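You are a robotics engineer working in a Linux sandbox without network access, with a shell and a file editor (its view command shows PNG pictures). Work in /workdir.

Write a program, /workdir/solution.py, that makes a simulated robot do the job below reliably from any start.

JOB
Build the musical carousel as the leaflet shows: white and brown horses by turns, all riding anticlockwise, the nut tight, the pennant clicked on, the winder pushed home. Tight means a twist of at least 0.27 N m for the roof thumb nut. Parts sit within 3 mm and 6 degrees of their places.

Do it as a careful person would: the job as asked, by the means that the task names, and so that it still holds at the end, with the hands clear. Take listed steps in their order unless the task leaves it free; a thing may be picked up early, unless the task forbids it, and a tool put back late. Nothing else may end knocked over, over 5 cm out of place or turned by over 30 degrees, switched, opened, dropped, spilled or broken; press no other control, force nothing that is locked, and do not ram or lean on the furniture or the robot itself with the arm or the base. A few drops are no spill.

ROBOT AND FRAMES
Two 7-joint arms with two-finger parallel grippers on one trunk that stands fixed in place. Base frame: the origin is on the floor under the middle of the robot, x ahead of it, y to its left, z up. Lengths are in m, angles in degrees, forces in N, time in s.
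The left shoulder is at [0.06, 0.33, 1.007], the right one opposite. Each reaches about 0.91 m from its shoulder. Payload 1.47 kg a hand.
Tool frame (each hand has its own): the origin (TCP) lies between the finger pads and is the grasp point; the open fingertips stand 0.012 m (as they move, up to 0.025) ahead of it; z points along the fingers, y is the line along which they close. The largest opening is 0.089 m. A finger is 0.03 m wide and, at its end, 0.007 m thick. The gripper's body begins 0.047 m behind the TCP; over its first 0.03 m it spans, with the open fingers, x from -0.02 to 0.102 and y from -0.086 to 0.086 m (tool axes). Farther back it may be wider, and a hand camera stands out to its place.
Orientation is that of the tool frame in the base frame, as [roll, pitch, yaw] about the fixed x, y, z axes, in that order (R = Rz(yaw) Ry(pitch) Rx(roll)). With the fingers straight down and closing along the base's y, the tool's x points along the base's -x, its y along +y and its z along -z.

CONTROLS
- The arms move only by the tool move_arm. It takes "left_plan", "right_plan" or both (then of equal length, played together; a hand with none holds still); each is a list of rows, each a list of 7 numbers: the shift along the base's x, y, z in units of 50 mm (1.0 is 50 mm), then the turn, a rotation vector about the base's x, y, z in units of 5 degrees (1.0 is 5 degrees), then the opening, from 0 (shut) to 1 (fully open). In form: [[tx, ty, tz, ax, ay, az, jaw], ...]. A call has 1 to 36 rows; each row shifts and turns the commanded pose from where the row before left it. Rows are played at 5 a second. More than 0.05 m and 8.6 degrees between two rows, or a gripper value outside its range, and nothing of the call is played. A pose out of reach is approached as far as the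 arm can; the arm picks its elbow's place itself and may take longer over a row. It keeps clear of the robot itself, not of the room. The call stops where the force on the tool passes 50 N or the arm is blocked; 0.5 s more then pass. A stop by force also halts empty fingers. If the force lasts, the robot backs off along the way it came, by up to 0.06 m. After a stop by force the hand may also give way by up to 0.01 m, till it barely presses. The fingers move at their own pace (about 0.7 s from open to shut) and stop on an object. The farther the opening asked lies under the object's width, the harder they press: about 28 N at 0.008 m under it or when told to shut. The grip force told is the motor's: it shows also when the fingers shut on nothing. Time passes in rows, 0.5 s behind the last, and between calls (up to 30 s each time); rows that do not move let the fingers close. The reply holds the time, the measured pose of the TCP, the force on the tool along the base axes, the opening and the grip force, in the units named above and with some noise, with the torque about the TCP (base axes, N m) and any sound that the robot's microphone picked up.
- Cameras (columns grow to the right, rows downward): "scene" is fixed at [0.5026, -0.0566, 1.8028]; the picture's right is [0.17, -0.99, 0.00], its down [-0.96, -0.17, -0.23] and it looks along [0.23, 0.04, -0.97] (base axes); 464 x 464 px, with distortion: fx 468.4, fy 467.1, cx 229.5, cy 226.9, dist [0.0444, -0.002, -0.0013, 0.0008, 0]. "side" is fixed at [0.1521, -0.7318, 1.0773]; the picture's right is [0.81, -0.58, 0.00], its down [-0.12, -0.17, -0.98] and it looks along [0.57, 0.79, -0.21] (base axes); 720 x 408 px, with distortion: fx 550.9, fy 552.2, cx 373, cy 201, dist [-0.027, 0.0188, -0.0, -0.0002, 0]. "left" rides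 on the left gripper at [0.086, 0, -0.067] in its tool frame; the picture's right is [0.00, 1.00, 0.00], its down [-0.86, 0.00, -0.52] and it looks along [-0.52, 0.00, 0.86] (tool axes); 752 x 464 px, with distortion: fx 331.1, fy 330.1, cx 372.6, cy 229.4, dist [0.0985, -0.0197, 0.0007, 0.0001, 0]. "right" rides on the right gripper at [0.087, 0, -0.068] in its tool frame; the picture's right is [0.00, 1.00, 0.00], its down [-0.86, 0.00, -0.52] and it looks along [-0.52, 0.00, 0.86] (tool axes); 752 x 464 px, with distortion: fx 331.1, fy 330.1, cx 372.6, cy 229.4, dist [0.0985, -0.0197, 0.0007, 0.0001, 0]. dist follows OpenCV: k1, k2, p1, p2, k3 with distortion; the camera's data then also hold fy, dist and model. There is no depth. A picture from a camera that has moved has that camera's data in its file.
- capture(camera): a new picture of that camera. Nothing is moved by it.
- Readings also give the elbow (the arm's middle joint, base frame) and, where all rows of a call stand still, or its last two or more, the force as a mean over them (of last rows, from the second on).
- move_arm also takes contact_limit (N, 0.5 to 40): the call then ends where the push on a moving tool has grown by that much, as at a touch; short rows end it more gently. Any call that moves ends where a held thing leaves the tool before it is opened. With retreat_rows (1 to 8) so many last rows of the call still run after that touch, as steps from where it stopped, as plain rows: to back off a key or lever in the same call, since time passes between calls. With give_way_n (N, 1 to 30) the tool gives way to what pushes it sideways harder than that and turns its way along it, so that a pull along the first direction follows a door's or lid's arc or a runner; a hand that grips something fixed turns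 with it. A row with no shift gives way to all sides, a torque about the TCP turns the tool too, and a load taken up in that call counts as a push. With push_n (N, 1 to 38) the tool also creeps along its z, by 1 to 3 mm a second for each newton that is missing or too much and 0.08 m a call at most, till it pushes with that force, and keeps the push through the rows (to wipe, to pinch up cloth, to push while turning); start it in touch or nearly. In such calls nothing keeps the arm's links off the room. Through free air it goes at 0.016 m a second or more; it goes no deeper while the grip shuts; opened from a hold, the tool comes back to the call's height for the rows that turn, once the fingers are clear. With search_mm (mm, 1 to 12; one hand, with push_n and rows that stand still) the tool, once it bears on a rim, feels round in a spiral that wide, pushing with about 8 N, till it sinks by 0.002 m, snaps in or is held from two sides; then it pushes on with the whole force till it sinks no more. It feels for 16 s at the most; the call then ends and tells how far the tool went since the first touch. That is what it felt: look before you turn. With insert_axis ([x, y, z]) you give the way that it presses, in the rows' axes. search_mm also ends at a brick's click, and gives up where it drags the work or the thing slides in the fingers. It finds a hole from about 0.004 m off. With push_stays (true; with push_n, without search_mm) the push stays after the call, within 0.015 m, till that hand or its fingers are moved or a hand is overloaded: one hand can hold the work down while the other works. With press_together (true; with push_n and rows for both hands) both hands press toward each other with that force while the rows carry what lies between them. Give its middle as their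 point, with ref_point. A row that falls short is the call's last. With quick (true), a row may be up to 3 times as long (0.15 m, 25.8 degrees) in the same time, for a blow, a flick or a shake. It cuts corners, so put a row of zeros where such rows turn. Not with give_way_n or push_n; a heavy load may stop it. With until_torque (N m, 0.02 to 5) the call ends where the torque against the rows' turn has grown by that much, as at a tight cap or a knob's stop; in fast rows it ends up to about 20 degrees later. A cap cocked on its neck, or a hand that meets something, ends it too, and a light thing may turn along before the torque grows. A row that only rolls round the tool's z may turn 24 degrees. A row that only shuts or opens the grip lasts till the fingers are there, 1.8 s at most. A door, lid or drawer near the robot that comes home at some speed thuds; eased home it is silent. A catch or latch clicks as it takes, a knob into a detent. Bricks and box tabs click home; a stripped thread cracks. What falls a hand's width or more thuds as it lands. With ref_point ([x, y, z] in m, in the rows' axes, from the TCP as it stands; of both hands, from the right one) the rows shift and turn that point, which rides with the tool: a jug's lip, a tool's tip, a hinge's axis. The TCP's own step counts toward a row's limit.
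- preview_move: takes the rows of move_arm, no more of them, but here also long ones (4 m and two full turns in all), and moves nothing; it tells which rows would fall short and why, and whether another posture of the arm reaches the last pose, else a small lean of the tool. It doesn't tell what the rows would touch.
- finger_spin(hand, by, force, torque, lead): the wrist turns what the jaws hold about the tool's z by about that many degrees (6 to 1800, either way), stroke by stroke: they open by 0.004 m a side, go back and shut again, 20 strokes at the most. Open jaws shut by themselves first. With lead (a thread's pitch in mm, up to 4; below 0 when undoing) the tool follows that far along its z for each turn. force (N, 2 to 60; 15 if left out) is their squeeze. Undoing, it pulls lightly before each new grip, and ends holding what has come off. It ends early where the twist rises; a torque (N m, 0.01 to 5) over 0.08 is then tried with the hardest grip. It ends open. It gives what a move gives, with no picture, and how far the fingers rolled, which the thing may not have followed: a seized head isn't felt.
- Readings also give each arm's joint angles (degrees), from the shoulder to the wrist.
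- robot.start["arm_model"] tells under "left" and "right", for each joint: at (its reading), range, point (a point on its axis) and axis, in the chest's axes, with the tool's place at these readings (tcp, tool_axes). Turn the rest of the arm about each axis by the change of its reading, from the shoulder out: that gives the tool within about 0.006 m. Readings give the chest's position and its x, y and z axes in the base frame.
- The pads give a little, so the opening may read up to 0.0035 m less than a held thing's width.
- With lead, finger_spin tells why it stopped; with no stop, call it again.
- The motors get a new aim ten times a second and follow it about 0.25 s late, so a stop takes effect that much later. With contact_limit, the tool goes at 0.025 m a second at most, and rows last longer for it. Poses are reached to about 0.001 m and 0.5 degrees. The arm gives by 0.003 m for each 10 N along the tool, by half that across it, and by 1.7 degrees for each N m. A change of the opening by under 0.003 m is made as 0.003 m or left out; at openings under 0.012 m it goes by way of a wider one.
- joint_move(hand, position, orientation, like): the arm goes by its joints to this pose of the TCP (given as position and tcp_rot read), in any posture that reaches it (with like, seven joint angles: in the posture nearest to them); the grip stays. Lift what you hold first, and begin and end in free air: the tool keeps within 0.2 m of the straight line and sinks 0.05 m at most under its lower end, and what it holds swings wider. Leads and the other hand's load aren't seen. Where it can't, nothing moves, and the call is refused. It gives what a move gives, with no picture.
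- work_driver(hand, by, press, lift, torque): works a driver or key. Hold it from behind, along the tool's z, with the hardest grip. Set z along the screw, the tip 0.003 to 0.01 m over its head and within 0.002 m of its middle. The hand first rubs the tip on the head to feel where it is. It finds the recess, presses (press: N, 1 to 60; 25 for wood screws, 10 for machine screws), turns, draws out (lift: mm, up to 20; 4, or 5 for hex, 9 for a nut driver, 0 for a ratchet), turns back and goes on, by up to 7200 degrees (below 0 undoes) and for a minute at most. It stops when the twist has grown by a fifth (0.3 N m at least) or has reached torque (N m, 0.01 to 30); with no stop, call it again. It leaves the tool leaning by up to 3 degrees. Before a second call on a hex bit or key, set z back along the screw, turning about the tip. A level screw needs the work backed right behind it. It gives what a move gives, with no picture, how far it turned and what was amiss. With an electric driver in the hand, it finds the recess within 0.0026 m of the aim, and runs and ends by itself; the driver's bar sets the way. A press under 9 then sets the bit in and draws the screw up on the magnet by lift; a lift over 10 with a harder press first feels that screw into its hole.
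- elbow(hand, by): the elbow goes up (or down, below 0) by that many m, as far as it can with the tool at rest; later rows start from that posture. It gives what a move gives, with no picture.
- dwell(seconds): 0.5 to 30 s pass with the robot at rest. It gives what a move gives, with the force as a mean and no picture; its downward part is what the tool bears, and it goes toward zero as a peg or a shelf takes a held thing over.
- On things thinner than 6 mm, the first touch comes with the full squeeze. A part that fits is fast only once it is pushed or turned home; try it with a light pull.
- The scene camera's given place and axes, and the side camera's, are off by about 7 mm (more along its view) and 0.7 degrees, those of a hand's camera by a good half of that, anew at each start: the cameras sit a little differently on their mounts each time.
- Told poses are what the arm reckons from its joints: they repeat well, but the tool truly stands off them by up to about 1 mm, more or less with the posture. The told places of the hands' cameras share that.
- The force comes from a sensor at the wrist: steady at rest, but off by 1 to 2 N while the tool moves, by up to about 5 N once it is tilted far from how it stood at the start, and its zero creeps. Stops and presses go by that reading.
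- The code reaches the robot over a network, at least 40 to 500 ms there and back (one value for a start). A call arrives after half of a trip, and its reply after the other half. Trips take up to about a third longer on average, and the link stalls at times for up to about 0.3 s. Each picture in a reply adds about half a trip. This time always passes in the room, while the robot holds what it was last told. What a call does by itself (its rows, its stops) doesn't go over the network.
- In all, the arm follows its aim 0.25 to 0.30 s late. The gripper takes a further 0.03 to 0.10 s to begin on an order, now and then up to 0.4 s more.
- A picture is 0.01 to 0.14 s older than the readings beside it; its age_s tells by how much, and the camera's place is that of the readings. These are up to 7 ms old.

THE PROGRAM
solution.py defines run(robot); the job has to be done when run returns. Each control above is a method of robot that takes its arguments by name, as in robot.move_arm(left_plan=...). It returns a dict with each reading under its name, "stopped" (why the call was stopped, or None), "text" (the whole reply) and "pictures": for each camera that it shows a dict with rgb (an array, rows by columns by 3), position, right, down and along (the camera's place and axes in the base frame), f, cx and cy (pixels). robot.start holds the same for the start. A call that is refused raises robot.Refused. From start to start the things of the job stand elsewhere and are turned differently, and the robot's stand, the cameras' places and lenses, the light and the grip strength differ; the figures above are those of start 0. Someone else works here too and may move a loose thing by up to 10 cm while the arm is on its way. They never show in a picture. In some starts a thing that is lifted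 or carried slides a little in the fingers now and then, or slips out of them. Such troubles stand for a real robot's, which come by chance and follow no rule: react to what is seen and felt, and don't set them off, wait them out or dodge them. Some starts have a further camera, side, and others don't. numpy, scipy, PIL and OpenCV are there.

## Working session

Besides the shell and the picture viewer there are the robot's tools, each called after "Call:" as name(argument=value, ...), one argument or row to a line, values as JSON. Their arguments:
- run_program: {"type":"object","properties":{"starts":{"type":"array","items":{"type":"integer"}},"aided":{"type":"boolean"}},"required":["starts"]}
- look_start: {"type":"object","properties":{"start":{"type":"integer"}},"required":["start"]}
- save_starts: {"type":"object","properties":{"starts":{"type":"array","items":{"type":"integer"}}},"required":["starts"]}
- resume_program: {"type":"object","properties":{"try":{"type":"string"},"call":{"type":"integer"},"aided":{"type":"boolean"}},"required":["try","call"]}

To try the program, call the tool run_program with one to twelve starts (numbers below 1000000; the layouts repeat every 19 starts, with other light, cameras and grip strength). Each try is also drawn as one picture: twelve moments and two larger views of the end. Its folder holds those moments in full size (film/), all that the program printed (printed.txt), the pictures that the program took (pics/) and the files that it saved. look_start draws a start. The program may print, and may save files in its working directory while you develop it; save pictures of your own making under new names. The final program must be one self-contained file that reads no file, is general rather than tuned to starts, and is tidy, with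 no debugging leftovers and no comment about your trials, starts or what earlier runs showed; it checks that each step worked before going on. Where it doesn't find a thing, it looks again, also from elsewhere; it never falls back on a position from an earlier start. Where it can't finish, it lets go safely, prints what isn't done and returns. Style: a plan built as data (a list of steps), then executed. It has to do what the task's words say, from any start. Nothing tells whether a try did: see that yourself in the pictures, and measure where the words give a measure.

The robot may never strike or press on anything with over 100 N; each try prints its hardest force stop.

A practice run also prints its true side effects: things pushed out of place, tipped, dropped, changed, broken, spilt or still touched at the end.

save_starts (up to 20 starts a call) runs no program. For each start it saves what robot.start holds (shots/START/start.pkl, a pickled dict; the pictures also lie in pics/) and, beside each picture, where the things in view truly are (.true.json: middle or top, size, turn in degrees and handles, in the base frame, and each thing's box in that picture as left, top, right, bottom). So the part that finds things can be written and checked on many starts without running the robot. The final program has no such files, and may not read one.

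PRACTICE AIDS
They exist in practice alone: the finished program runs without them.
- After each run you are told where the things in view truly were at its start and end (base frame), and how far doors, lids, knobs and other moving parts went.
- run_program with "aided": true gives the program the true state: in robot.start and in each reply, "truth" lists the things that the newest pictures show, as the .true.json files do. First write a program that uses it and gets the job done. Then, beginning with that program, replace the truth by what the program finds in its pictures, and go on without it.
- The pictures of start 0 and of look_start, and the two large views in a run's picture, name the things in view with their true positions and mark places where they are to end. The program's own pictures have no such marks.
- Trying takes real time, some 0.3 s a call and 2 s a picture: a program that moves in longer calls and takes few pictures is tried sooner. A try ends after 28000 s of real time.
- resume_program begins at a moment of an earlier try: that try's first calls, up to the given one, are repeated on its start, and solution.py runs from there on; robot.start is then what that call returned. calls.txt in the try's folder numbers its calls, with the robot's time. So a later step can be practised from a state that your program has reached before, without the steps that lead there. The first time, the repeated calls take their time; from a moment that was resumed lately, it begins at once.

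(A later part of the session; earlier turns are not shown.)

```bash
cd /workdir && wc -l src/*.py && ls exp
```

```text
  265 src/a_geom.py
  133 src/b_kit.py
  388 src/c_vision.py
  308 src/d_arm.py
  248 src/e_bench.py
  106 src/f_grip.py
  444 src/g_steps.py
   44 src/y_plan.py
   33 src/z_run.py
 1969 total
drop.py
full.py
m1.py
m10.py
m2.py
m3.py
m4.py
m5.py
m6.py
m7.py
m8.py
m9.py
tour.py
```

```bash
cd /workdir && cat src/a_geom.py src/b_kit.py
```

```text
"""Builds the musical carousel.

The kit's parts are described as simple solids.  Their poses are found by fitting
the outlines of these solids to the pictures, first on the board, then in the hand
and at last in their places.  PLAN lists the steps; run() carries them out.
"""
from contextlib import suppress
from dataclasses import dataclass, replace
from functools import cached_property, lru_cache
from itertools import product
from typing import Callable

import cv2
import numpy as np
from scipy.ndimage import gaussian_filter, gaussian_filter1d, maximum_filter1d
from scipy.sparse.csgraph import dijkstra
from scipy.spatial import ConvexHull, KDTree
from scipy.spatial.transform import Rotation

MM = 0.001
UP = np.array([0.0, 0.0, 1.0])


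# ---------------------------------------------------------------- poses (4 x 4)

def shift(x=0.0, y=0.0, z=0.0):
    pose = np.eye(4)
    pose[:3, 3] = x, y, z
    return pose


def turn(x=0.0, y=0.0, z=0.0):
    """The pose of a rotation vector given in degrees."""
    pose = np.eye(4)
    pose[:3, :3] = cv2.Rodrigues(np.radians([x, y, z]))[0]
    return pose


def inv(pose):
    return np.linalg.inv(pose)


def apply(pose, points):
    return np.asarray(points) @ pose[:3, :3].T + pose[:3, 3]


def rotvec(pose):
    return Rotation.from_matrix(pose[:3, :3]).as_rotvec(degrees=True)


def yaw_of(pose):
    return np.degrees(np.arctan2(pose[1, 0] - pose[0, 1], pose[0, 0] + pose[1, 1]))


def tilt_of(pose):
    return np.degrees(np.arccos(np.clip(pose[2, 2], -1, 1)))


def wrap(angle, period=360.0):
    return (angle + period / 2) % period - period / 2


def norm(vectors):
    return np.linalg.norm(vectors, axis=-1)


def unit(vectors):
    return vectors / np.maximum(norm(vectors), 1e-12)[..., None]


# ---------------------------------------------------------------- solids

(ANY, FELT, WOOD, PINK, CREAM, BLUE, BRASS, RED, WHITE, BROWN, NAVY, STEEL, SILVER, MIRROR,
 HOLE, HIDDEN, STRIPED) = range(17)
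STRIPE = np.pi / 6


def along_line(start, end, spacing):
    """Evenly spaced points on a straight edge, and the edge's direction at each."""
    count = int(np.clip(norm(end - start) / spacing, 1, 80))
    share = (np.arange(count)[:, None] + 0.5) / count
    return start + share * (end - start), np.tile(unit(end - start), (count, 1))


def along_circle(radius, height, spacing):
    count = int(np.clip(2 * np.pi * radius / spacing, 12, 120))
    a = (np.arange(count) + 0.5) * 2 * np.pi / count
    return (np.c_[radius * np.cos(a), radius * np.sin(a), np.full(count, height)],
            np.c_[-np.sin(a), np.cos(a), np.zeros(count)])


class Lathe:
    """A profile of (radius, height, colour up to the next point) in mm, spun about z."""

    def __init__(self, profile, frame=np.eye(4)):
        self.r, self.z = np.array([p[:2] for p in profile], float).T * MM
        self.colours = [p[2] for p in profile[:-1]]
        self.frame, self.back = frame, inv(frame)
        self.centre = apply(frame, [0, 0, (self.z.min() + self.z.max()) / 2])
        self.radius = np.hypot(self.r.max(), np.ptp(self.z) / 2)

    def bands(self):
        return zip(self.r, self.z, self.r[1:], self.z[1:], self.colours)

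    def hit(self, eye, rays):
        """Distance and colour of the first surface along each unit ray."""
        (ex, ey, ez), (dx, dy, dz) = apply(self.back, eye), self.back[:3, :3] @ rays.T
        best, colours = np.full(len(rays), np.inf), np.zeros(len(rays), int)
        with np.errstate(all="ignore"):
            for r0, z0, r1, z1, colour in self.bands():
                if z0 == z1:
                    t = (z0 - ez) / dz
                    r = np.hypot(ex + t * dx, ey + t * dy)
                    found = [(t, (r - r0) * (r - r1) <= 0)]
                else:
                    slope = (r1 - r0) / (z1 - z0)
                    at_eye = r0 + slope * (ez - z0)
                    a = dx * dx + dy * dy - (slope * dz) ** 2
                    b = ex * dx + ey * dy - at_eye * slope * dz
                    root = np.sqrt(b * b - a * (ex * ex + ey * ey - at_eye ** 2))
                    found = [(t, (ez + t * dz - z0) * (ez + t * dz - z1) <= 0)
                             for t in ((-b - root) / a, (-b + root) / a)]
                for t, inside in found:
                    nearer = inside & (t > 0) & (t < best)
                    best[nearer], colours[nearer] = t[nearer], colour
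        on = colours == STRIPED
        stripe = np.arctan2(ey + best[on] * dy[on], ex + best[on] * dx[on]) // STRIPE
        colours[on] = np.where(stripe % 2, PINK, CREAM)
        return best, colours

    def edges(self, eye, spacing):
        """Points and directions on the circles and on the outline seen from the eye."""
        ex, ey, ez = apply(self.back, eye)
        found = [along_circle(r, z, spacing) for r, z in zip(self.r, self.z) if r > 0]
        for r0, z0, r1, z1, colour in self.bands():
            if abs(z1 - z0) < 2.5 * MM:
                continue
            cosine = (r0 + (r1 - r0) / (z1 - z0) * (ez - z0)) / max(np.hypot(ex, ey), 1e-9)
            angles = list(np.arange(12) * STRIPE) if colour == STRIPED else []
            if abs(cosine) < 1:
                angles += [np.arctan2(ey, ex) + side * np.arccos(cosine) for side in (-1, 1)]
            for a in angles:
                out = np.array([np.cos(a), np.sin(a), 0])
                found.append(along_line(r0 * out + z0 * UP, r1 * out + z1 * UP, spacing))
        return [(apply(self.frame, p), d @ self.frame[:3, :3].T) for p, d in found]

    def surface(self, spacing):
        levels = [level for r0, z0, r1, z1, _ in self.bands() for level in
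                  np.linspace((r0, z0), (r1, z1), 2 + int(np.hypot(r1 - r0, z1 - z0) / spacing))]
        return apply(self.frame, np.concatenate([along_circle(r, z, spacing)[0] for r, z in levels]))


class Block:
    """The convex hull of some corners, given in mm."""

    def __init__(self, corners, colour, frame=np.eye(4)):
        self.corners = apply(frame, np.array(corners, float) * MM)
        hull = ConvexHull(self.corners)
        self.planes = np.unique(hull.equations.round(7), axis=0)
        self.lines = [np.delete(hull.simplices[i], k)
                      for i, others in enumerate(hull.neighbors) for k, j in enumerate(others)
                      if i < j and hull.equations[i, :3] @ hull.equations[j, :3] < 0.999]
        self.colour = colour
        self.centre = self.corners.mean(axis=0)
        self.radius = norm(self.corners - self.centre).max()

    def hit(self, eye, rays):
        rate = self.planes[:, :3] @ rays.T + 1e-15
        t = -(self.planes[:, :3] @ eye + self.planes[:, 3])[:, None] / rate
        enter = np.where(rate < 0, t, -np.inf).max(axis=0)
        leave = np.where(rate > 0, t, np.inf).min(axis=0)
        return (np.where((enter < leave) & (enter > 0), enter, np.inf),
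                np.full(len(rays), self.colour))

    def edges(self, eye, spacing):
        return [along_line(*self.corners[line], spacing) for line in self.lines]

    def surface(self, spacing):
        return np.concatenate([self.corners] + [points for points, _ in self.edges(None, spacing)])

    def distance(self, points):
        """How far the nearest of the points lies outside, at least."""
        return (points @ self.planes[:, :3].T + self.planes[:, 3]).max(axis=1).min(initial=1.0)


def box(x, y, z, colour, frame=np.eye(4)):
    return Block([(a, b, c) for a in x for b in y for c in z], colour, frame)


def bevelled(x, y, z, bevel, colour):
    corners = np.array(list(product(x, y, z)), float)
    inward = bevel * np.sign(corners.mean(axis=0) - corners)
    return Block(np.concatenate([corners + inward * face for face in 1 - np.eye(3)]), colour)


def plate(outline, z, colour, frame=np.eye(4)):
    """An outline in x and y, between two heights."""
    return Block([(a, b, c) for a, b in outline for c in z], colour, frame)


def upright(outline, y, colour):
    """An outline in x and z, between two values of y."""
    return Block([(a, b, c) for a, c in outline for b in y], colour)


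class Body:
    """Solids that move together.  A body that is attached to a parent moves with it."""

    def __init__(self, name, solids, pose=None, spacing=6 * MM):
        self.name, self.solids, self.spacing = name, solids, spacing
        self.parent, self.local = None, pose

    @property
    def pose(self):
        """Its pose in the base frame, or None while it is not found."""
        if not self.parent:
            return self.local
        carrier = self.parent.pose
        return None if carrier is None else carrier @ self.local

    @pose.setter
    def pose(self, pose):
        self.local = inv(self.parent.pose) @ pose if self.parent else pose

    def attach(self, parent):
        pose, self.parent = self.pose, parent
        self.pose = pose

    def rides_on(self, thing):
        return self is thing or isinstance(self.parent, Body) and self.parent.rides_on(thing)

    def free(self, off):
        """Its freedom in a fit: none, unless it is a part."""
        return Free(self, 0, 0)

    @property
    def middle(self):
        return apply(self.pose, self.surface.mean(axis=0))

    @property
    def lowest(self):
        return apply(self.pose, self.surface)[:, 2].min()

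    @cached_property
    def surface(self):
        return np.unique(np.concatenate([s.surface(self.spacing) for s in self.solids]).round(4), axis=0)


def cast(bodies, eye, rays):
    """Distance, colour and body number of what each unit ray meets first."""
    best = np.full(len(rays), np.inf)
    colours, owners = np.full(len(rays), ANY), np.full(len(rays), -1)
    for number, body in enumerate(bodies):
        start, local = apply(inv(body.pose), eye), rays @ body.pose[:3, :3]
        toward = np.array([solid.centre for solid in body.solids]) - start
        miss = (toward ** 2).sum(axis=1) - [solid.radius ** 2 for solid in body.solids]
        within = (toward @ local.T) ** 2 > miss[:, None]
        for index in np.flatnonzero(within.any(axis=1)):
            near = np.flatnonzero(within[index])
            t, colour = body.solids[index].hit(start, local[near])
            nearer = t < best[near]
            near = near[nearer]
            best[near], colours[near], owners[near] = t[nearer], colour[nearer], number
    return best, colours, owners


# ---------------------------------------------------------------- the kit
# A part's origin is the middle of its foot (the winder's lies on its axis).  The kit's
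# frame is the drum's, with x toward the winder's bush.

ALONG_X, ALONG_Y = turn(y=90), turn(x=-90)
TABLE_HEIGHT, FELT_HEIGHT = 0.742, 0.749
FELT_SIZE = np.array([0.705, 0.315])
SPINDLE_TOP = 211 * MM
SOCKET_RADIUS = 45 * MM

BOARD = [box((-352.5, 352.5), (-157.3, 157.3), (-7, 0), FELT),
         box((-360, 360), (-165, 165), (-7, -0.05), WOOD)]
LEAFLET = [Block([(x, y, z) for x in (left, left + 30)
                  for y, z in ((195, -9), (310, 270), (440, 270), (440, -9))], ANY)
           for left in range(-270, 270, 30)]
HOLDER = [Lathe([(9.4, 0, BROWN), (9.4, 13, BROWN), (3.5, 13, ANY), (0, 12)])]
REST = [box((-17, -9.4), (-5.8, 5.8), (0, 12.1), BROWN), box((6.5, 14.5), (-5.2, 5.2), (0, 12.1), BROWN)]
DRUM = [Lathe([(0, 0.2, PINK), (69.1, 0.2, PINK), (69.1, 6.6, PINK), (65.6, 10.1, PINK),
               (65.6, 33.6, BRASS), (65.6, 37.4, PINK), (64.4, 40, PINK), (58, 40, PINK),
               (58, 12, PINK), (0, 12)]),
        Lathe([(0, 12, MIRROR), (3, 12, MIRROR), (3, 209.5, MIRROR), (1.5, 211, MIRROR), (0, 211)]),
        Lathe([(0, 52, BRASS), (7.8, 52, BRASS), (7.8, 72, BRASS), (4.4, 72, ANY), (0, 72)],
              shift(z=24 * MM) @ ALONG_X),
        *[box(x, (-23.1, 23.1), (12, 18.5), MIRROR) for x in ((11, 13.5), (46.5, 49))],
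        *[box((11, 49), y, (12, 18.5), MIRROR) for y in ((-23.1, -20.6), (20.6, 23.1))]]
MOVEMENT = [bevelled((-15.7, 15.7), (-19.7, 19.7), (0.3, 7.9), 0.6, STEEL),
            bevelled((-8.8, 8.8), (-19.5, -6.1), (6, 25.7), 1.6, STEEL),
            box((-15, -1), (-4, 18), (7, 10.4), STEEL),
            Lathe([(0, -4.8, BRASS), (5.9, -4.8, BRASS), (5.9, 18.9, BRASS), (0, 18.9)],
                  shift(5 * MM, 0, 14.3 * MM) @ ALONG_Y)]
WINDER = [Lathe([(0, -19, BRASS), (2.9, -19, BRASS), (2.9, 6, BRASS), (0, 6)], ALONG_X),
          *[plate([(3.4, 0), (9.3, 12.9 * s), (11.9, 14 * s), (16.3, 13.7 * s), (18.6, 11 * s),
                   (16.7, 0)], (-2.8, 2.8), BRASS) for s in (-1, 1)]]
COVER = [Lathe([(0, 0.1, CREAM), (65.9, 0.1, CREAM), (65.9, 4, CREAM), (11.8, 4, CREAM),
                (11.8, 15, CREAM), (3.2, 15, HOLE), (0, 15)])]
PLATFORM = [Lathe([(0, 0.1, BLUE), (63.6, 0.1, BRASS), (63.6, 4.2, BRASS), (61.9, 4.2, BLUE),
                   (11.7, 4.2, BLUE), (11.7, 17.9, BLUE), (3.3, 17.9, HOLE), (0, 17.9)]),
            *[Lathe([(0, 4, BRASS), (5.9, 4, BRASS), (5.9, 16.3, BRASS), (2.9, 16.2, HOLE), (0, 16.2)],
                    turn(z=angle) @ shift(SOCKET_RADIUS)) for angle in (0, 90, 180, 270)]]
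COLUMN = [Lathe([(0, 0.1, BRASS), (13, 0.1, BRASS), (13, 5.2, MIRROR), (12.3, 5.2, MIRROR),
                 (12.3, 80, BRASS), (13, 80, BRASS), (13, 85.2, SILVER), (12.2, 86.1, SILVER),
                 (3.9, 86.1, ANY), (0, 86.1)])]
ROOF = [Lathe([(0, 0.1, BRASS), (68.3, 0.1, BRASS), (68.3, 2.7, STRIPED), (68.3, 8, STRIPED),
               (11.8, 24.7, PINK), (11.8, 40, PINK), (3.2, 40, HOLE), (0, 40)])]
NUT = [Lathe([(0, 0.1, BRASS), (11.8, 0.1, BRASS), (11.8, 12.5, BRASS), (2.5, 15.8, BRASS),
              (2.5, 23, BRASS), (1.4, 24, BRASS), (0, 24)])]
PENNANT = [Lathe([(0, 0.1, RED), (6.4, 0.1, RED), (6.4, 13, RED), (4.5, 14, RED), (1.1, 14, BRASS),
                  (1.1, 37.6, BRASS), (0, 37.6)]),
           upright([(1, 25), (1, 36.8), (19.6, 30.9)], (-0.3, 0.3), RED)]


def horse(coat, saddle):
    legs = ([(12, 43), (16, 46), (22.3, 41), (20, 38)],
            [(19.6, 40), (22.3, 41), (20.9, 32.6), (18, 32.6)],
            [(-17, 44), (-13, 44), (-14.2, 36.5), (-17.1, 38.5)],
            [(-14.2, 36.5), (-17.1, 38.5), (-23.3, 33.5), (-21.5, 30.7)])
    return [Lathe([(0, 0, BRASS), (2.45, 0, BRASS), (2.45, 77.7, BRASS), (5.9, 79.7, BRASS),
                   (5.9, 90, BRASS), (2.5, 93.1, BRASS), (2.3, 95.4, BRASS), (0, 95.4)]),
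            upright([(-15.8, 56.4), (-19.5, 51), (-16.5, 43.7), (12, 43.1), (16.1, 47), (16.1, 56)],
                    (-5.4, 5.4), coat),
            upright([(7.2, 56), (16.4, 52), (19.9, 70), (16.6, 73.4)], (-5.4, 5.4), coat),
            upright([(16.6, 73.4), (20.4, 71.3), (26.4, 61), (25.5, 58.6), (17.5, 61.9)],
                    (-5.4, 5.4), coat),
            box((-7, 7), (-6.1, 6.1), (48.9, 57.3), saddle),
            upright([(4.1, 58), (8, 58), (16.5, 73), (15.2, 74.8)], (-1.6, 1.6), BRASS),
            upright([(-18, 56), (-18, 52.5), (-24, 51), (-25.7, 54.1)], (-1.7, 1.7), BRASS),
            upright([(-23.1, 53), (-25.8, 53), (-27.2, 42.9), (-24.2, 42.9)], (-1.7, 1.7), BRASS),
            *[upright(leg, (2.2 * s, 4.8 * s), coat) for leg in legs for s in (-1, 1)]]


def across(width, point, frame=np.eye(4), headings=range(0, 360, 5)):
    """A place to hold a part by: its width there (mm), and frames at the point whose y axes span it."""
    return width * MM, np.array([shift(*np.array(point) * MM) @ frame @ turn(z=heading) for heading in headings])


class Part(Body):
    """A part that looks the same every `period` degrees (0: round), and may lean by `play` degrees in its seat.

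    It comes on a `stand`, which has it `raised` so high above its `home` on the felt.  Once it has
    `fallen`, it may lie tipped by up to `tips` degrees, and is taken by one of its `holds`.
    """

    def __init__(self, name, solids, holds=(), period=360, play=0.5, tips=45, stand=None, raised=0.0):
        super().__init__(name, solids)
        self.holds, self.period, self.play, self.tips = holds, period, play, tips
        self.stand, self.raised = stand, raised
        self.home, self.fallen, self.wheeled = None, False, 0

    def resting(self, lie):
        """The turned pose, with the part's middle over the origin and its lowest point level with it."""
        points = apply(lie, self.surface)
        return shift(*-points.mean(axis=0)[:2], -points[:, 2].min()) @ lie

    def lies(self):
        """The ways in which it may lie after a fall, at even steps."""
        for tilt in np.arange(0, self.tips + 1, 22.5):
            count = max(1, round(4 * np.sin(np.radians(tilt))) * self.period // 90)
            for heading in np.arange(count) * self.period / count:
                yield self.resting(turn(y=tilt) @ turn(z=heading))

    def free(self, off):
        """Its freedom in a fit, some `off` mm from where it is thought: seated, held, fallen or standing."""
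        if isinstance(self.parent, Body):
            return Free(self, (0.3, 0.3, 0.2), (self.play, self.play, 3 * bool(self.period)))
        if self.parent:
            pads, axis = inv(self.local) @ shift(z=10 * MM), self.local[:3, 2]
            pads = pads @ turn(y=np.degrees(np.arctan2(axis[0], axis[2])))
            return Free(self, (off, 0.3, off), (0.7, 2 * off, 2 * off * bool(self.period)), pads)
        if self.fallen:
            turns = 2 * off * np.array([1, 1, bool(self.period)])
            return Free(self, off / 2, turns, shift(*self.surface.mean(axis=0)))
        lean = 2 * bool(self.stand)
        return Free(self, (off, off, off / 10), (lean, lean, 2 * off * bool(self.period)))


def kit():
    """The parts by name, the easiest to see first."""
    by_pole = [across(11.8, (0, 0, 85)), across(4.9, (0, 0, 24)), across(4.9, (0, 0, 8))]
    by_sides = [across(39.4, (0, 0, 7), headings=(0, 180)), across(31.4, (0, 0, 4), headings=(90, 270))]
    by_wings = [across(28, (14, 0, 0), headings=(0, 180)), across(5.8, (-5, 0, 0), ALONG_X)]
    parts = [Part("drum", DRUM, tips=0),
             Part("cover", COVER, [across(23.5, (0, 0, 10))], period=0),
             Part("platform", PLATFORM, [across(23.5, (0, 0, 12))], period=90, play=2),
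             Part("roof", ROOF, [across(23.5, (0, 0, 33))], period=60, play=1),
             Part("column", COLUMN, [across(25.5, (0, 0, z)) for z in (65, 43, 20)], period=0, tips=113),
             Part("movement", MOVEMENT, by_sides, tips=180),
             *[Part(f"{which} {coat} horse", horse(*colours), by_pole, play=3, tips=135, stand=HOLDER)
               for coat, colours in (("white", (WHITE, RED)), ("brown", (BROWN, NAVY))) for which in ("first", "second")],
             Part("winder", WINDER, by_wings, play=2, tips=90, stand=REST, raised=15 * MM),
             Part("nut", NUT, [across(23.5, (0, 0, 6))], period=0, tips=158),
             Part("pennant", PENNANT, [across(12.8, (0, 0, 6))], tips=135)]
    return {part.name: part for part in parts}
```

```bash
cd /workdir && cat src/c_vision.py
```

```text
# ---------------------------------------------------------------- seeing

# Mean and spread of log green, log red/green and log blue/green, relative to the felt's.
SHADES = {FELT: ((0, 0, 0), (0.3, 0.035, 0.035)), WOOD: ((0.3, 0.29, -0.21), (0.35, 0.05, 0.06)),
          PINK: ((-0.05, 0.57, 0.17), (0.45, 0.12, 0.05)), CREAM: ((0.6, 0.16, -0.01), (0.28, 0.05, 0.05)),
          BLUE: ((0.35, -0.12, 0.23), (0.35, 0.06, 0.05)), BRASS: ((-0.1, 0.34, -0.9), (0.5, 0.12, 0.2)),
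          RED: ((-0.85, 1.05, -0.01), (0.45, 0.22, 0.08)), WHITE: ((0.45, 0.14, 0.04), (0.3, 0.04, 0.045)),
          BROWN: ((-0.4, 0.48, -0.26), (0.35, 0.09, 0.09)), NAVY: ((-0.45, -0.2, 0.55), (0.3, 0.15, 0.13)),
          STEEL: ((0.1, 0.19, 0.09), (0.45, 0.1, 0.04)), SILVER: ((0.6, 0.1, 0.09), (0.4, 0.06, 0.07)),
          HOLE: ((-1.3, 0.3, -0.4), (0.55, 0.5, 0.8))}
SHADE_TABLE = np.array([SHADES.get(colour, ((0, 0, 0), (9, 9, 9))) for colour in range(17)], np.float32)
GLARE = (0.6, 0.15, 0.02)
SEEN, FAINT, GONE = 0.45, 0.37, 0.3


def likeness(shades, colours):
    """From 0 to 1: how well the shades fit these colours."""
    mean, spread = SHADE_TABLE[colours, 0], SHADE_TABLE[colours, 1]
    return 1 / (1 + ((((shades - mean) / spread) ** 2).sum(axis=-1) / 8) ** 3)


class Camera:
    """What has been learnt about a camera: how it sits on its mount, and its colour cast."""

    def __init__(self):
        self.mount = np.eye(4)
        self.felt = np.log([100.0, 110.0, 100.0])


class View:
    """A picture with the place that it was taken from."""

    def __init__(self, picture, camera, fingers=(), told=None):
        self.camera, self.fingers = camera, list(fingers)
        self.image = np.asarray(picture["rgb"], np.float32)[..., :3]
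        self.focal = np.array([picture["f"], picture.get("fy", picture["f"])])
        self.middle = np.array([picture["cx"], picture["cy"]])
        self.dist = np.array(picture.get("dist", np.zeros(5)), float)
        if told is None:
            axes = np.array([picture["right"], picture["down"], picture["along"]]).T
            told = shift(*picture["position"])
            told[:3, :3] = Rotation.from_matrix(axes).as_matrix()
        self.told, self.jitter = told, np.eye(4)

    @property
    def pose(self):
        return self.told @ self.camera.mount @ self.jitter

    @property
    def eye(self):
        return self.pose[:3, 3]

    def project(self, points):
        local = apply(inv(self.pose), points)
        depth = np.maximum(local[..., 2], 1e-4)
        x, y = np.clip(local[..., 0] / depth, -1.4, 1.4), np.clip(local[..., 1] / depth, -1.1, 1.1)
        k1, k2, p1, p2, k3 = self.dist
        rr = x * x + y * y
        scale = 1 + rr * (k1 + rr * (k2 + rr * k3))
        bent = np.stack([x * scale + 2 * p1 * x * y + p2 * (rr + 2 * x * x),
                         y * scale + p1 * (rr + 2 * y * y) + 2 * p2 * x * y], axis=-1)
        return bent * self.focal + self.middle

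    def rays(self, pixels):
        flat = ((np.asarray(pixels, float) - self.middle) / self.focal).reshape(-1, 1, 2)
        straight = cv2.undistortPoints(flat, np.eye(3), self.dist)[:, 0]
        return unit(np.c_[straight, np.ones(len(straight))] @ self.pose[:3, :3].T)

    def shows(self, pixels, margin=3):
        size = np.array(self.image.shape[1::-1])
        return ((pixels >= margin) & (pixels < size - 1 - margin)).all(axis=-1)

    def shades(self, rgb):
        red, green, blue = np.moveaxis(np.log(rgb + 4) - self.camera.felt, -1, 0)
        shades = np.stack([green, red - green, np.maximum(blue - green, -1)], axis=-1).astype(np.float32)
        shades[(rgb[..., 0] > 250) & (rgb[..., 1] > 235) & (rgb[..., 2] > 190)] = GLARE
        return shades

    def on_level(self, pixels, height):
        """The points at this height that the pixels show; nan where they look above it."""
        rays = self.rays(pixels)
        reach = (height - self.eye[2]) / np.where(np.abs(rays[:, 2]) < 1e-9, 1e-9, rays[:, 2])
        return self.eye + np.where(reach > 0, reach, np.nan)[:, None] * rays


def sample(image, pixels):
    """The image's values at a grid of pixel positions."""
    return cv2.remap(image, pixels.astype(np.float32), None, cv2.INTER_LINEAR,
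                     borderMode=cv2.BORDER_REPLICATE)


@dataclass
class Outline:
    """Points on a body's visible edges, with the colours to be expected on both sides."""
    view: View
    body: Body
    points: np.ndarray
    normals: np.ndarray
    colours: np.ndarray
    found: np.ndarray = None
    weights: np.ndarray = None

    def misses(self):
        pixels = self.view.project(apply(self.body.pose, self.points))
        return ((self.found - pixels) * self.normals).sum(axis=1)


def outline_of(view, body, others, density=4.0):
    if not view.shows(view.project(apply(body.pose, body.surface[::5]))).any():
        return Outline(view, body, np.zeros((0, 3)), np.zeros((0, 2)), np.zeros((0, 2), int))
    eye = apply(inv(body.pose), view.eye)
    edges = [edge for solid in body.solids
             for edge in solid.edges(eye, density * norm(eye - solid.centre) / view.focal[0])]
    points, directions = (np.concatenate(column) for column in zip(*edges))
    pixels = view.project(apply(body.pose, points))
    ahead = view.project(apply(body.pose, points + 0.1 * MM * directions)) - pixels
    normals = unit(ahead[:, ::-1] * [1, -1])
    keep = view.shows(pixels, 6)
    points, pixels, normals = points[keep], pixels[keep], normals[keep]
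    if not len(points):
        return Outline(view, body, points, normals, np.zeros((0, 2), int))
    probes = pixels[:, None] + np.array([-2.0, -0.35, 0.35, 2.0])[:, None] * normals[:, None]
    scene = [body] + [b for b in others if b is not body] + view.fingers
    depth, colours, owners = (v.reshape(-1, 4) for v in cast(scene, view.eye, view.rays(probes)))
    depth = np.minimum(depth, 9.0)
    distance = norm(points - eye)
    keep = ((np.abs(depth[:, 1:3] - distance[:, None]).min(axis=1) < 0.03 * distance)
            & (depth[:, 1:3].min(axis=1) > 0.97 * distance)
            & (owners[:, 1:3] == 0).any(axis=1) & (colours != HIDDEN).all(axis=1)
            & (colours[:, 0] == colours[:, 1]) & (colours[:, 2] == colours[:, 3])
            & ((colours[:, 1] != colours[:, 2]) | (np.ptp(depth[:, 1:3], axis=1) > 8 * MM)))
    return Outline(view, body, points[keep], normals[keep], colours[keep, 1:3])


def match_edges(outline, reach):
    """Looks for the picture's edge across each point of the outline, within so many pixels."""
    view = outline.view
    pixels = view.project(apply(outline.body.pose, outline.points))
    steps = np.arange(-reach - 3, reach + 3.1, 0.5)
    grid = pixels[:, None] + steps[:, None] * outline.normals[:, None]
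    profiles = sample(view.image, grid)
    slope = 2 * norm(gaussian_filter1d(profiles, 1.2, axis=1, order=1))
    rows, inner = np.arange(len(pixels)), np.arange(6, len(steps) - 6)
    peaks = (slope[:, inner] >= slope[:, inner - 1]) & (slope[:, inner] > slope[:, inner + 1])
    quality = peaks * slope[:, inner] ** 2 / (slope[:, inner] ** 2 + 9.0 ** 2)
    shades = view.shades(gaussian_filter1d(profiles, 1.0, axis=1))
    for side, offset in enumerate((-4, 4)):
        own, other = outline.colours[:, side, None], outline.colours[:, 1 - side, None]
        telling = (own != other) & ~np.isin(other, (ANY, MIRROR, HOLE))
        beside = shades[:, inner + offset]
        quality *= (0.3 + 0.7 * likeness(beside, own)) * (1 - 0.5 * telling * likeness(beside, other))
    choice = (quality * np.exp(-0.5 * (steps[inner] / reach) ** 2)).argmax(axis=1)
    at = inner[choice]
    before, here, after = slope[rows, at - 1], slope[rows, at], slope[rows, at + 1]
    fine = np.clip(0.5 * (after - before) / np.maximum(2 * here - before - after, 1e-6), -0.5, 0.5)
    outline.found = pixels + (steps[at] + 0.5 * fine)[:, None] * outline.normals
    outline.weights = quality[rows, choice]


class Free:
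    """Lets a fit change a pose: a body's, a camera's mount or a view's jitter.

    The spreads (mm and degrees) say how far it may well be off, along and about the
    axes of `about`, a frame given relative to the pose.
    """

    def __init__(self, thing, shifts, turns, about=np.eye(4)):
        self.thing, self.about = thing, about
        self.field = {Camera: "mount", View: "jitter"}.get(type(thing), "local")
        self.spread = np.r_[np.ones(3) * shifts * MM, np.radians(np.ones(3) * turns)]
        self.first, self.change = getattr(thing, self.field), np.zeros(6)

    def move(self, step):
        self.change += step
        change = self.change * self.spread
        motion = shift(*change[:3]) @ turn(*np.degrees(change[3:]))
        setattr(self.thing, self.field, self.first @ self.about @ motion @ inv(self.about))

    def effect(self, outline, places, gradient):
        """How the outline's points move across their edges for each unit of change."""
        if outline.body.rides_on(self.thing):
            frame, sign = self.thing.pose @ self.about, 1
        elif self.thing is outline.view or self.thing is outline.view.camera:
            frame, sign = outline.view.pose @ self.about, -1
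        else:
            return np.zeros((len(places), 6))
        axes = frame[:3, :3] @ turn(*np.degrees(-self.change[3:] * self.spread[3:]))[:3, :3]
        moment = np.cross(places - frame[:3, 3], gradient)
        return sign * np.c_[gradient @ axes, moment @ axes] * self.spread


def fit(views, bodies, frees, others=(), reaches=(8, 5, 3, 2), density=4.0):
    """Moves the free poses till the bodies' outlines lie on the pictures' edges."""
    outlines = []
    for reach in reaches:
        outlines = [outline_of(view, body, [*bodies, *others], density)
                    for view in views for body in bodies]
        outlines = [outline for outline in outlines if len(outline.points)]
        for outline in outlines:
            match_edges(outline, reach)
        for tolerance in (0.7 * reach, 0.4 * reach, 0.25 * reach):
            matrix = np.eye(6 * len(frees))
            pull = -np.concatenate([free.change for free in frees])
            for outline in outlines:
                places = apply(outline.body.pose, outline.points)
                moved = outline.view.project(places[:, None] + 1e-5 * np.eye(3))
                moved -= outline.view.project(places)[:, None]
                gradient = (moved * outline.normals[:, None]).sum(axis=2) / 1e-5
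                effect = np.hstack([free.effect(outline, places, gradient) for free in frees])
                misses = outline.misses()
                doubt = (0.5 ** 2 + (0.2 * MM * norm(gradient)) ** 2) * max(1, len(misses) / 25)
                weights = outline.weights / (1 + (misses / tolerance) ** 2) ** 2 / doubt
                matrix += effect.T @ (effect * weights[:, None])
                pull += effect.T @ (weights * misses)
            for free, step in zip(frees, np.linalg.solve(matrix, pull).reshape(-1, 6)):
                free.move(step)
    return outlines


def edge_marks(views, body, others):
    """From 0 to 1 for each point of the body's outline: whether the pictures show it where it should be."""
    marks = [np.zeros(0)]
    for view in views:
        outline = outline_of(view, body, others, 2.5)
        if len(outline.points):
            match_edges(outline, 2)
            marks.append(np.minimum(outline.weights / 0.4, 1) / (1 + (outline.misses() / 1.3) ** 4))
    return np.concatenate(marks)


def agreement(views, body, others):
    """From 0 to 1: how surely the pictures show the body."""
    marks = edge_marks(views, body, others)
    return marks.sum() / (len(marks) + 3)


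def has_gone(views, body, others):
    """Whether the pictures show the body's place well, but not the body."""
    marks = edge_marks(views, body, others)
    return (marks.sum() + 15) / (len(marks) + 15) < GONE


def refit(views, part, others):
    """Fits a part that may have shifted or swung by more than its edges' spacing; gives its agreement."""
    believed, tried = part.local, []
    nudges = [*np.random.default_rng(0).normal(0, 1.2, (14, 6)), *np.outer((-8, -6, -4, -2, 2, 4, 6, 8), np.eye(6)[5])]
    for nudge, off, reaches in [(0, 1, (3, 2)), (0, 3, (10, 6, 3, 2)), *[(n, 4, (10, 6, 3, 2)) for n in nudges]]:
        part.local = believed
        free = part.free(off)
        free.move(nudge)
        fit(views, [part], [free], others, reaches)
        tried.append((agreement(views, part, others) + 0.04 * (not tried), part.local))
        if len(tried) >= 2 and max(score for score, _ in tried) > 0.68:
            break
    score, part.local = max(tried, key=lambda each: each[0])
    log("REFIT", np.array([s for s, _ in tried]))
    return score


def best_views(views, point, count=4):
    """The views that show the point from nearest."""
    return sorted(views, key=lambda view: norm(view.eye - point) - view.shows(view.project(point), 20))[:count]


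def marks_of(body, lie, telling=False):
    """Points of each colour that show when the body lies so; those of the commonest colour first.

    Telling marks are those that show which way the body is turned.
    """
    richness, surface = 10 if telling else 1, apply(lie, body.surface)
    lying, turned = ([Body(body.name, body.solids, turn(z=yaw) @ lie)] for yaw in (0, 0.4 * body.period))
    random, points, colours = np.random.default_rng(0), [], []
    for eye in np.array([(0, 0, 1), (1, 0, 1), (0, 1, 1), (-1, 0, 1), (0, -1, 1)]):
        rays = unit(random.uniform(surface.min(axis=0), surface.max(axis=0), (400 * richness, 3)) - eye)
        depth, colour, _ = cast(lying, eye, rays)
        plain = ~np.isin(colour, (ANY, MIRROR, HOLE))
        if telling:
            plain &= colour != cast(turned, eye, rays)[1]
        points.append(eye + rays[plain] * depth[plain, None])
        colours.append(colour[plain])
    points, colours = np.concatenate(points), np.concatenate(colours)
    counts = np.sqrt(richness * np.bincount(colours)).astype(int)
    chosen = np.concatenate([random.permutation(np.flatnonzero(colours == colour))[:counts[colour]]
                             for colour in np.argsort(-counts)])
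    return points[chosen], colours[chosen]


class Search:
    """Looks for a body's colours in those parts of the pictures that the known bodies leave open."""

    def __init__(self, views, known):
        self.maps = []
        for view in views:
            pixels = np.indices(view.image.shape[1::-1]).T[::4, ::4]
            free = cast(known + view.fingers, view.eye, view.rays(pixels))[2] < 0
            free = cv2.erode(free.reshape(pixels.shape[:2]).astype(np.float32), None)
            self.maps.append((view, view.shades(view.image), free))

    def support(self, points, colours):
        """From 0 to 1, for each row of points: how well the pictures show them in these colours."""
        total, seen = 0, 0.4 * len(colours)
        for view, shades, free in self.maps:
            pixels = view.project(points)
            shown = view.shows(pixels) * sample(free, pixels / 4)
            total += (likeness(sample(shades, pixels), colours) * shown).sum(axis=1)
            seen += shown.sum(axis=1)
        return total / seen

    def scan(self, points, colours, places, yaws):
        """The best support and its yaw for each place."""
        scores = np.array([self.support(places[:, None] + apply(turn(z=yaw), points), colours) for yaw in yaws])
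        return scores.max(axis=0), yaws[scores.argmax(axis=0)]

    def guesses(self, body, lie, grid, yaws, count=3):
        """The best supported poses of the body, lying so at one of a grid of places."""
        points, colours = marks_of(body, lie)
        main = points[colours == colours[0]]
        anchor = main[norm(main - main.mean(axis=0)).argmin()]
        size = np.ptp(points[:, :2], axis=0).min()
        grid = grid[::1 + int(size / 0.08), ::1 + int(size / 0.08)].reshape(-1, 3)
        rough = np.concatenate([self.support(some[:, None] + anchor * UP, colours[:1])
                                for some in np.array_split(grid, 4)])
        places = grid[np.argsort(-rough)[:min(int(300 + 6000 * size), 20 + (rough > 0.4 * rough.max()).sum())]]
        scores, turned = self.scan(points - anchor + anchor * UP, colours, places, yaws)
        for _ in range(count):
            best = scores.argmax()
            origin = places[best] - apply(turn(z=turned[best]), anchor - anchor * UP)
            scores[norm(places - places[best]) < max(size, 30 * MM)] = 0
            around = grid[np.argsort(norm(grid - origin))[:80]]
            fine, yaw = self.scan(points, colours, around, yaws if count > 1 else turned[best] + np.arange(-5, 6, 5))
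            yield fine.max(), shift(*around[fine.argmax()]) @ turn(z=yaw[fine.argmax()]) @ lie

    def spots(self, body, grid, count=2):
        """The places of a grid over which most of the body's colours are to be seen."""
        size, amount = np.ptp(body.surface, axis=0).max() / norm(grid[0, 1, :2] - grid[0, 0, :2]), 0
        for colour in np.unique(marks_of(body, np.eye(4))[1]):
            shown = np.max([[self.support(row[:, None] + height * UP, [colour]) for row in grid]
                            for height in (0.005, 0.012, 0.02, 0.03)], axis=0)
            amount += np.sqrt(gaussian_filter(shown ** 3, size / 6))
        for _ in range(count):
            best = np.unravel_index(amount.argmax(), amount.shape)
            amount[norm(grid - grid[best]) < 0.06] = 0
            yield grid[best]

    def likely_turns(self, body):
        """The body's pose, turned on the spot in the few ways that the pictures support best."""
        if not body.period:
            return [body.pose]
        place = shift(*body.pose[:3, 3])
        points, colours = marks_of(body, inv(place) @ body.pose, telling=True)
        turns = np.array([place @ turn(z=yaw) for yaw in range(0, body.period, 2)])
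        support = self.support(np.array([apply(turned, points) for turned in turns]), colours)
        peaks = (support == maximum_filter1d(support, 21, mode="wrap")) & (support > 0.88 * support.max())
        return turns[peaks][np.argsort(-support[peaks])[:3]] @ inv(place) @ body.pose


def felt_patches(view):
    """The poses of patches of one colour that have the felt's size."""
    cell = 4 * MM
    y, x = np.meshgrid(np.arange(-0.9, 0.9, cell), np.arange(0, 1.3, cell))
    pixels = view.project(np.stack([x, y, np.full_like(x, FELT_HEIGHT)], axis=-1))
    tints = view.shades(cv2.blur(sample(view.image, pixels), (2, 2)))[..., 1:]
    left = view.shows(pixels)
    for _ in range(8):
        values, counts = np.unique((tints[left] / 0.03).round(), axis=0, return_counts=True)
        alike = view.shows(pixels) & (norm(tints - 0.03 * values[counts.argmax()]) < 0.09)
        left &= ~alike
        solid = cv2.morphologyEx(alike.astype(np.uint8), cv2.MORPH_OPEN, np.ones((3, 3)))
        labels = cv2.connectedComponents(solid)[1]
        if labels.any():
            patch = np.argwhere(labels == np.bincount(labels[labels > 0]).argmax())
            (row, column), sides, angle = cv2.minAreaRect(patch.astype(np.float32))
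            if np.allclose(np.sort(sides) * cell, np.sort(FELT_SIZE), atol=0.035):
                yaw = wrap(angle + 90 * (sides[0] < sides[1]) + 90, 180) - 90
                yield shift(row * cell, column * cell - 0.9, FELT_HEIGHT) @ turn(z=yaw)


def learn_felt(views, things):
    """Takes the cameras' colour cast from the felt."""
    for camera in {view.camera for view in views}:
        shown = []
        for view in (view for view in views if view.camera is camera):
            rows, columns = np.indices(view.image.shape[:2])[:, ::6, ::6].reshape(2, -1)
            colours = cast(things + view.fingers, view.eye, view.rays(np.c_[columns, rows]))[1]
            shown.append(view.image[rows, columns][colours == FELT])
        if sum(map(len, shown)) > 50:
            camera.felt = np.log(np.median(np.concatenate(shown), axis=0) + 4)
```

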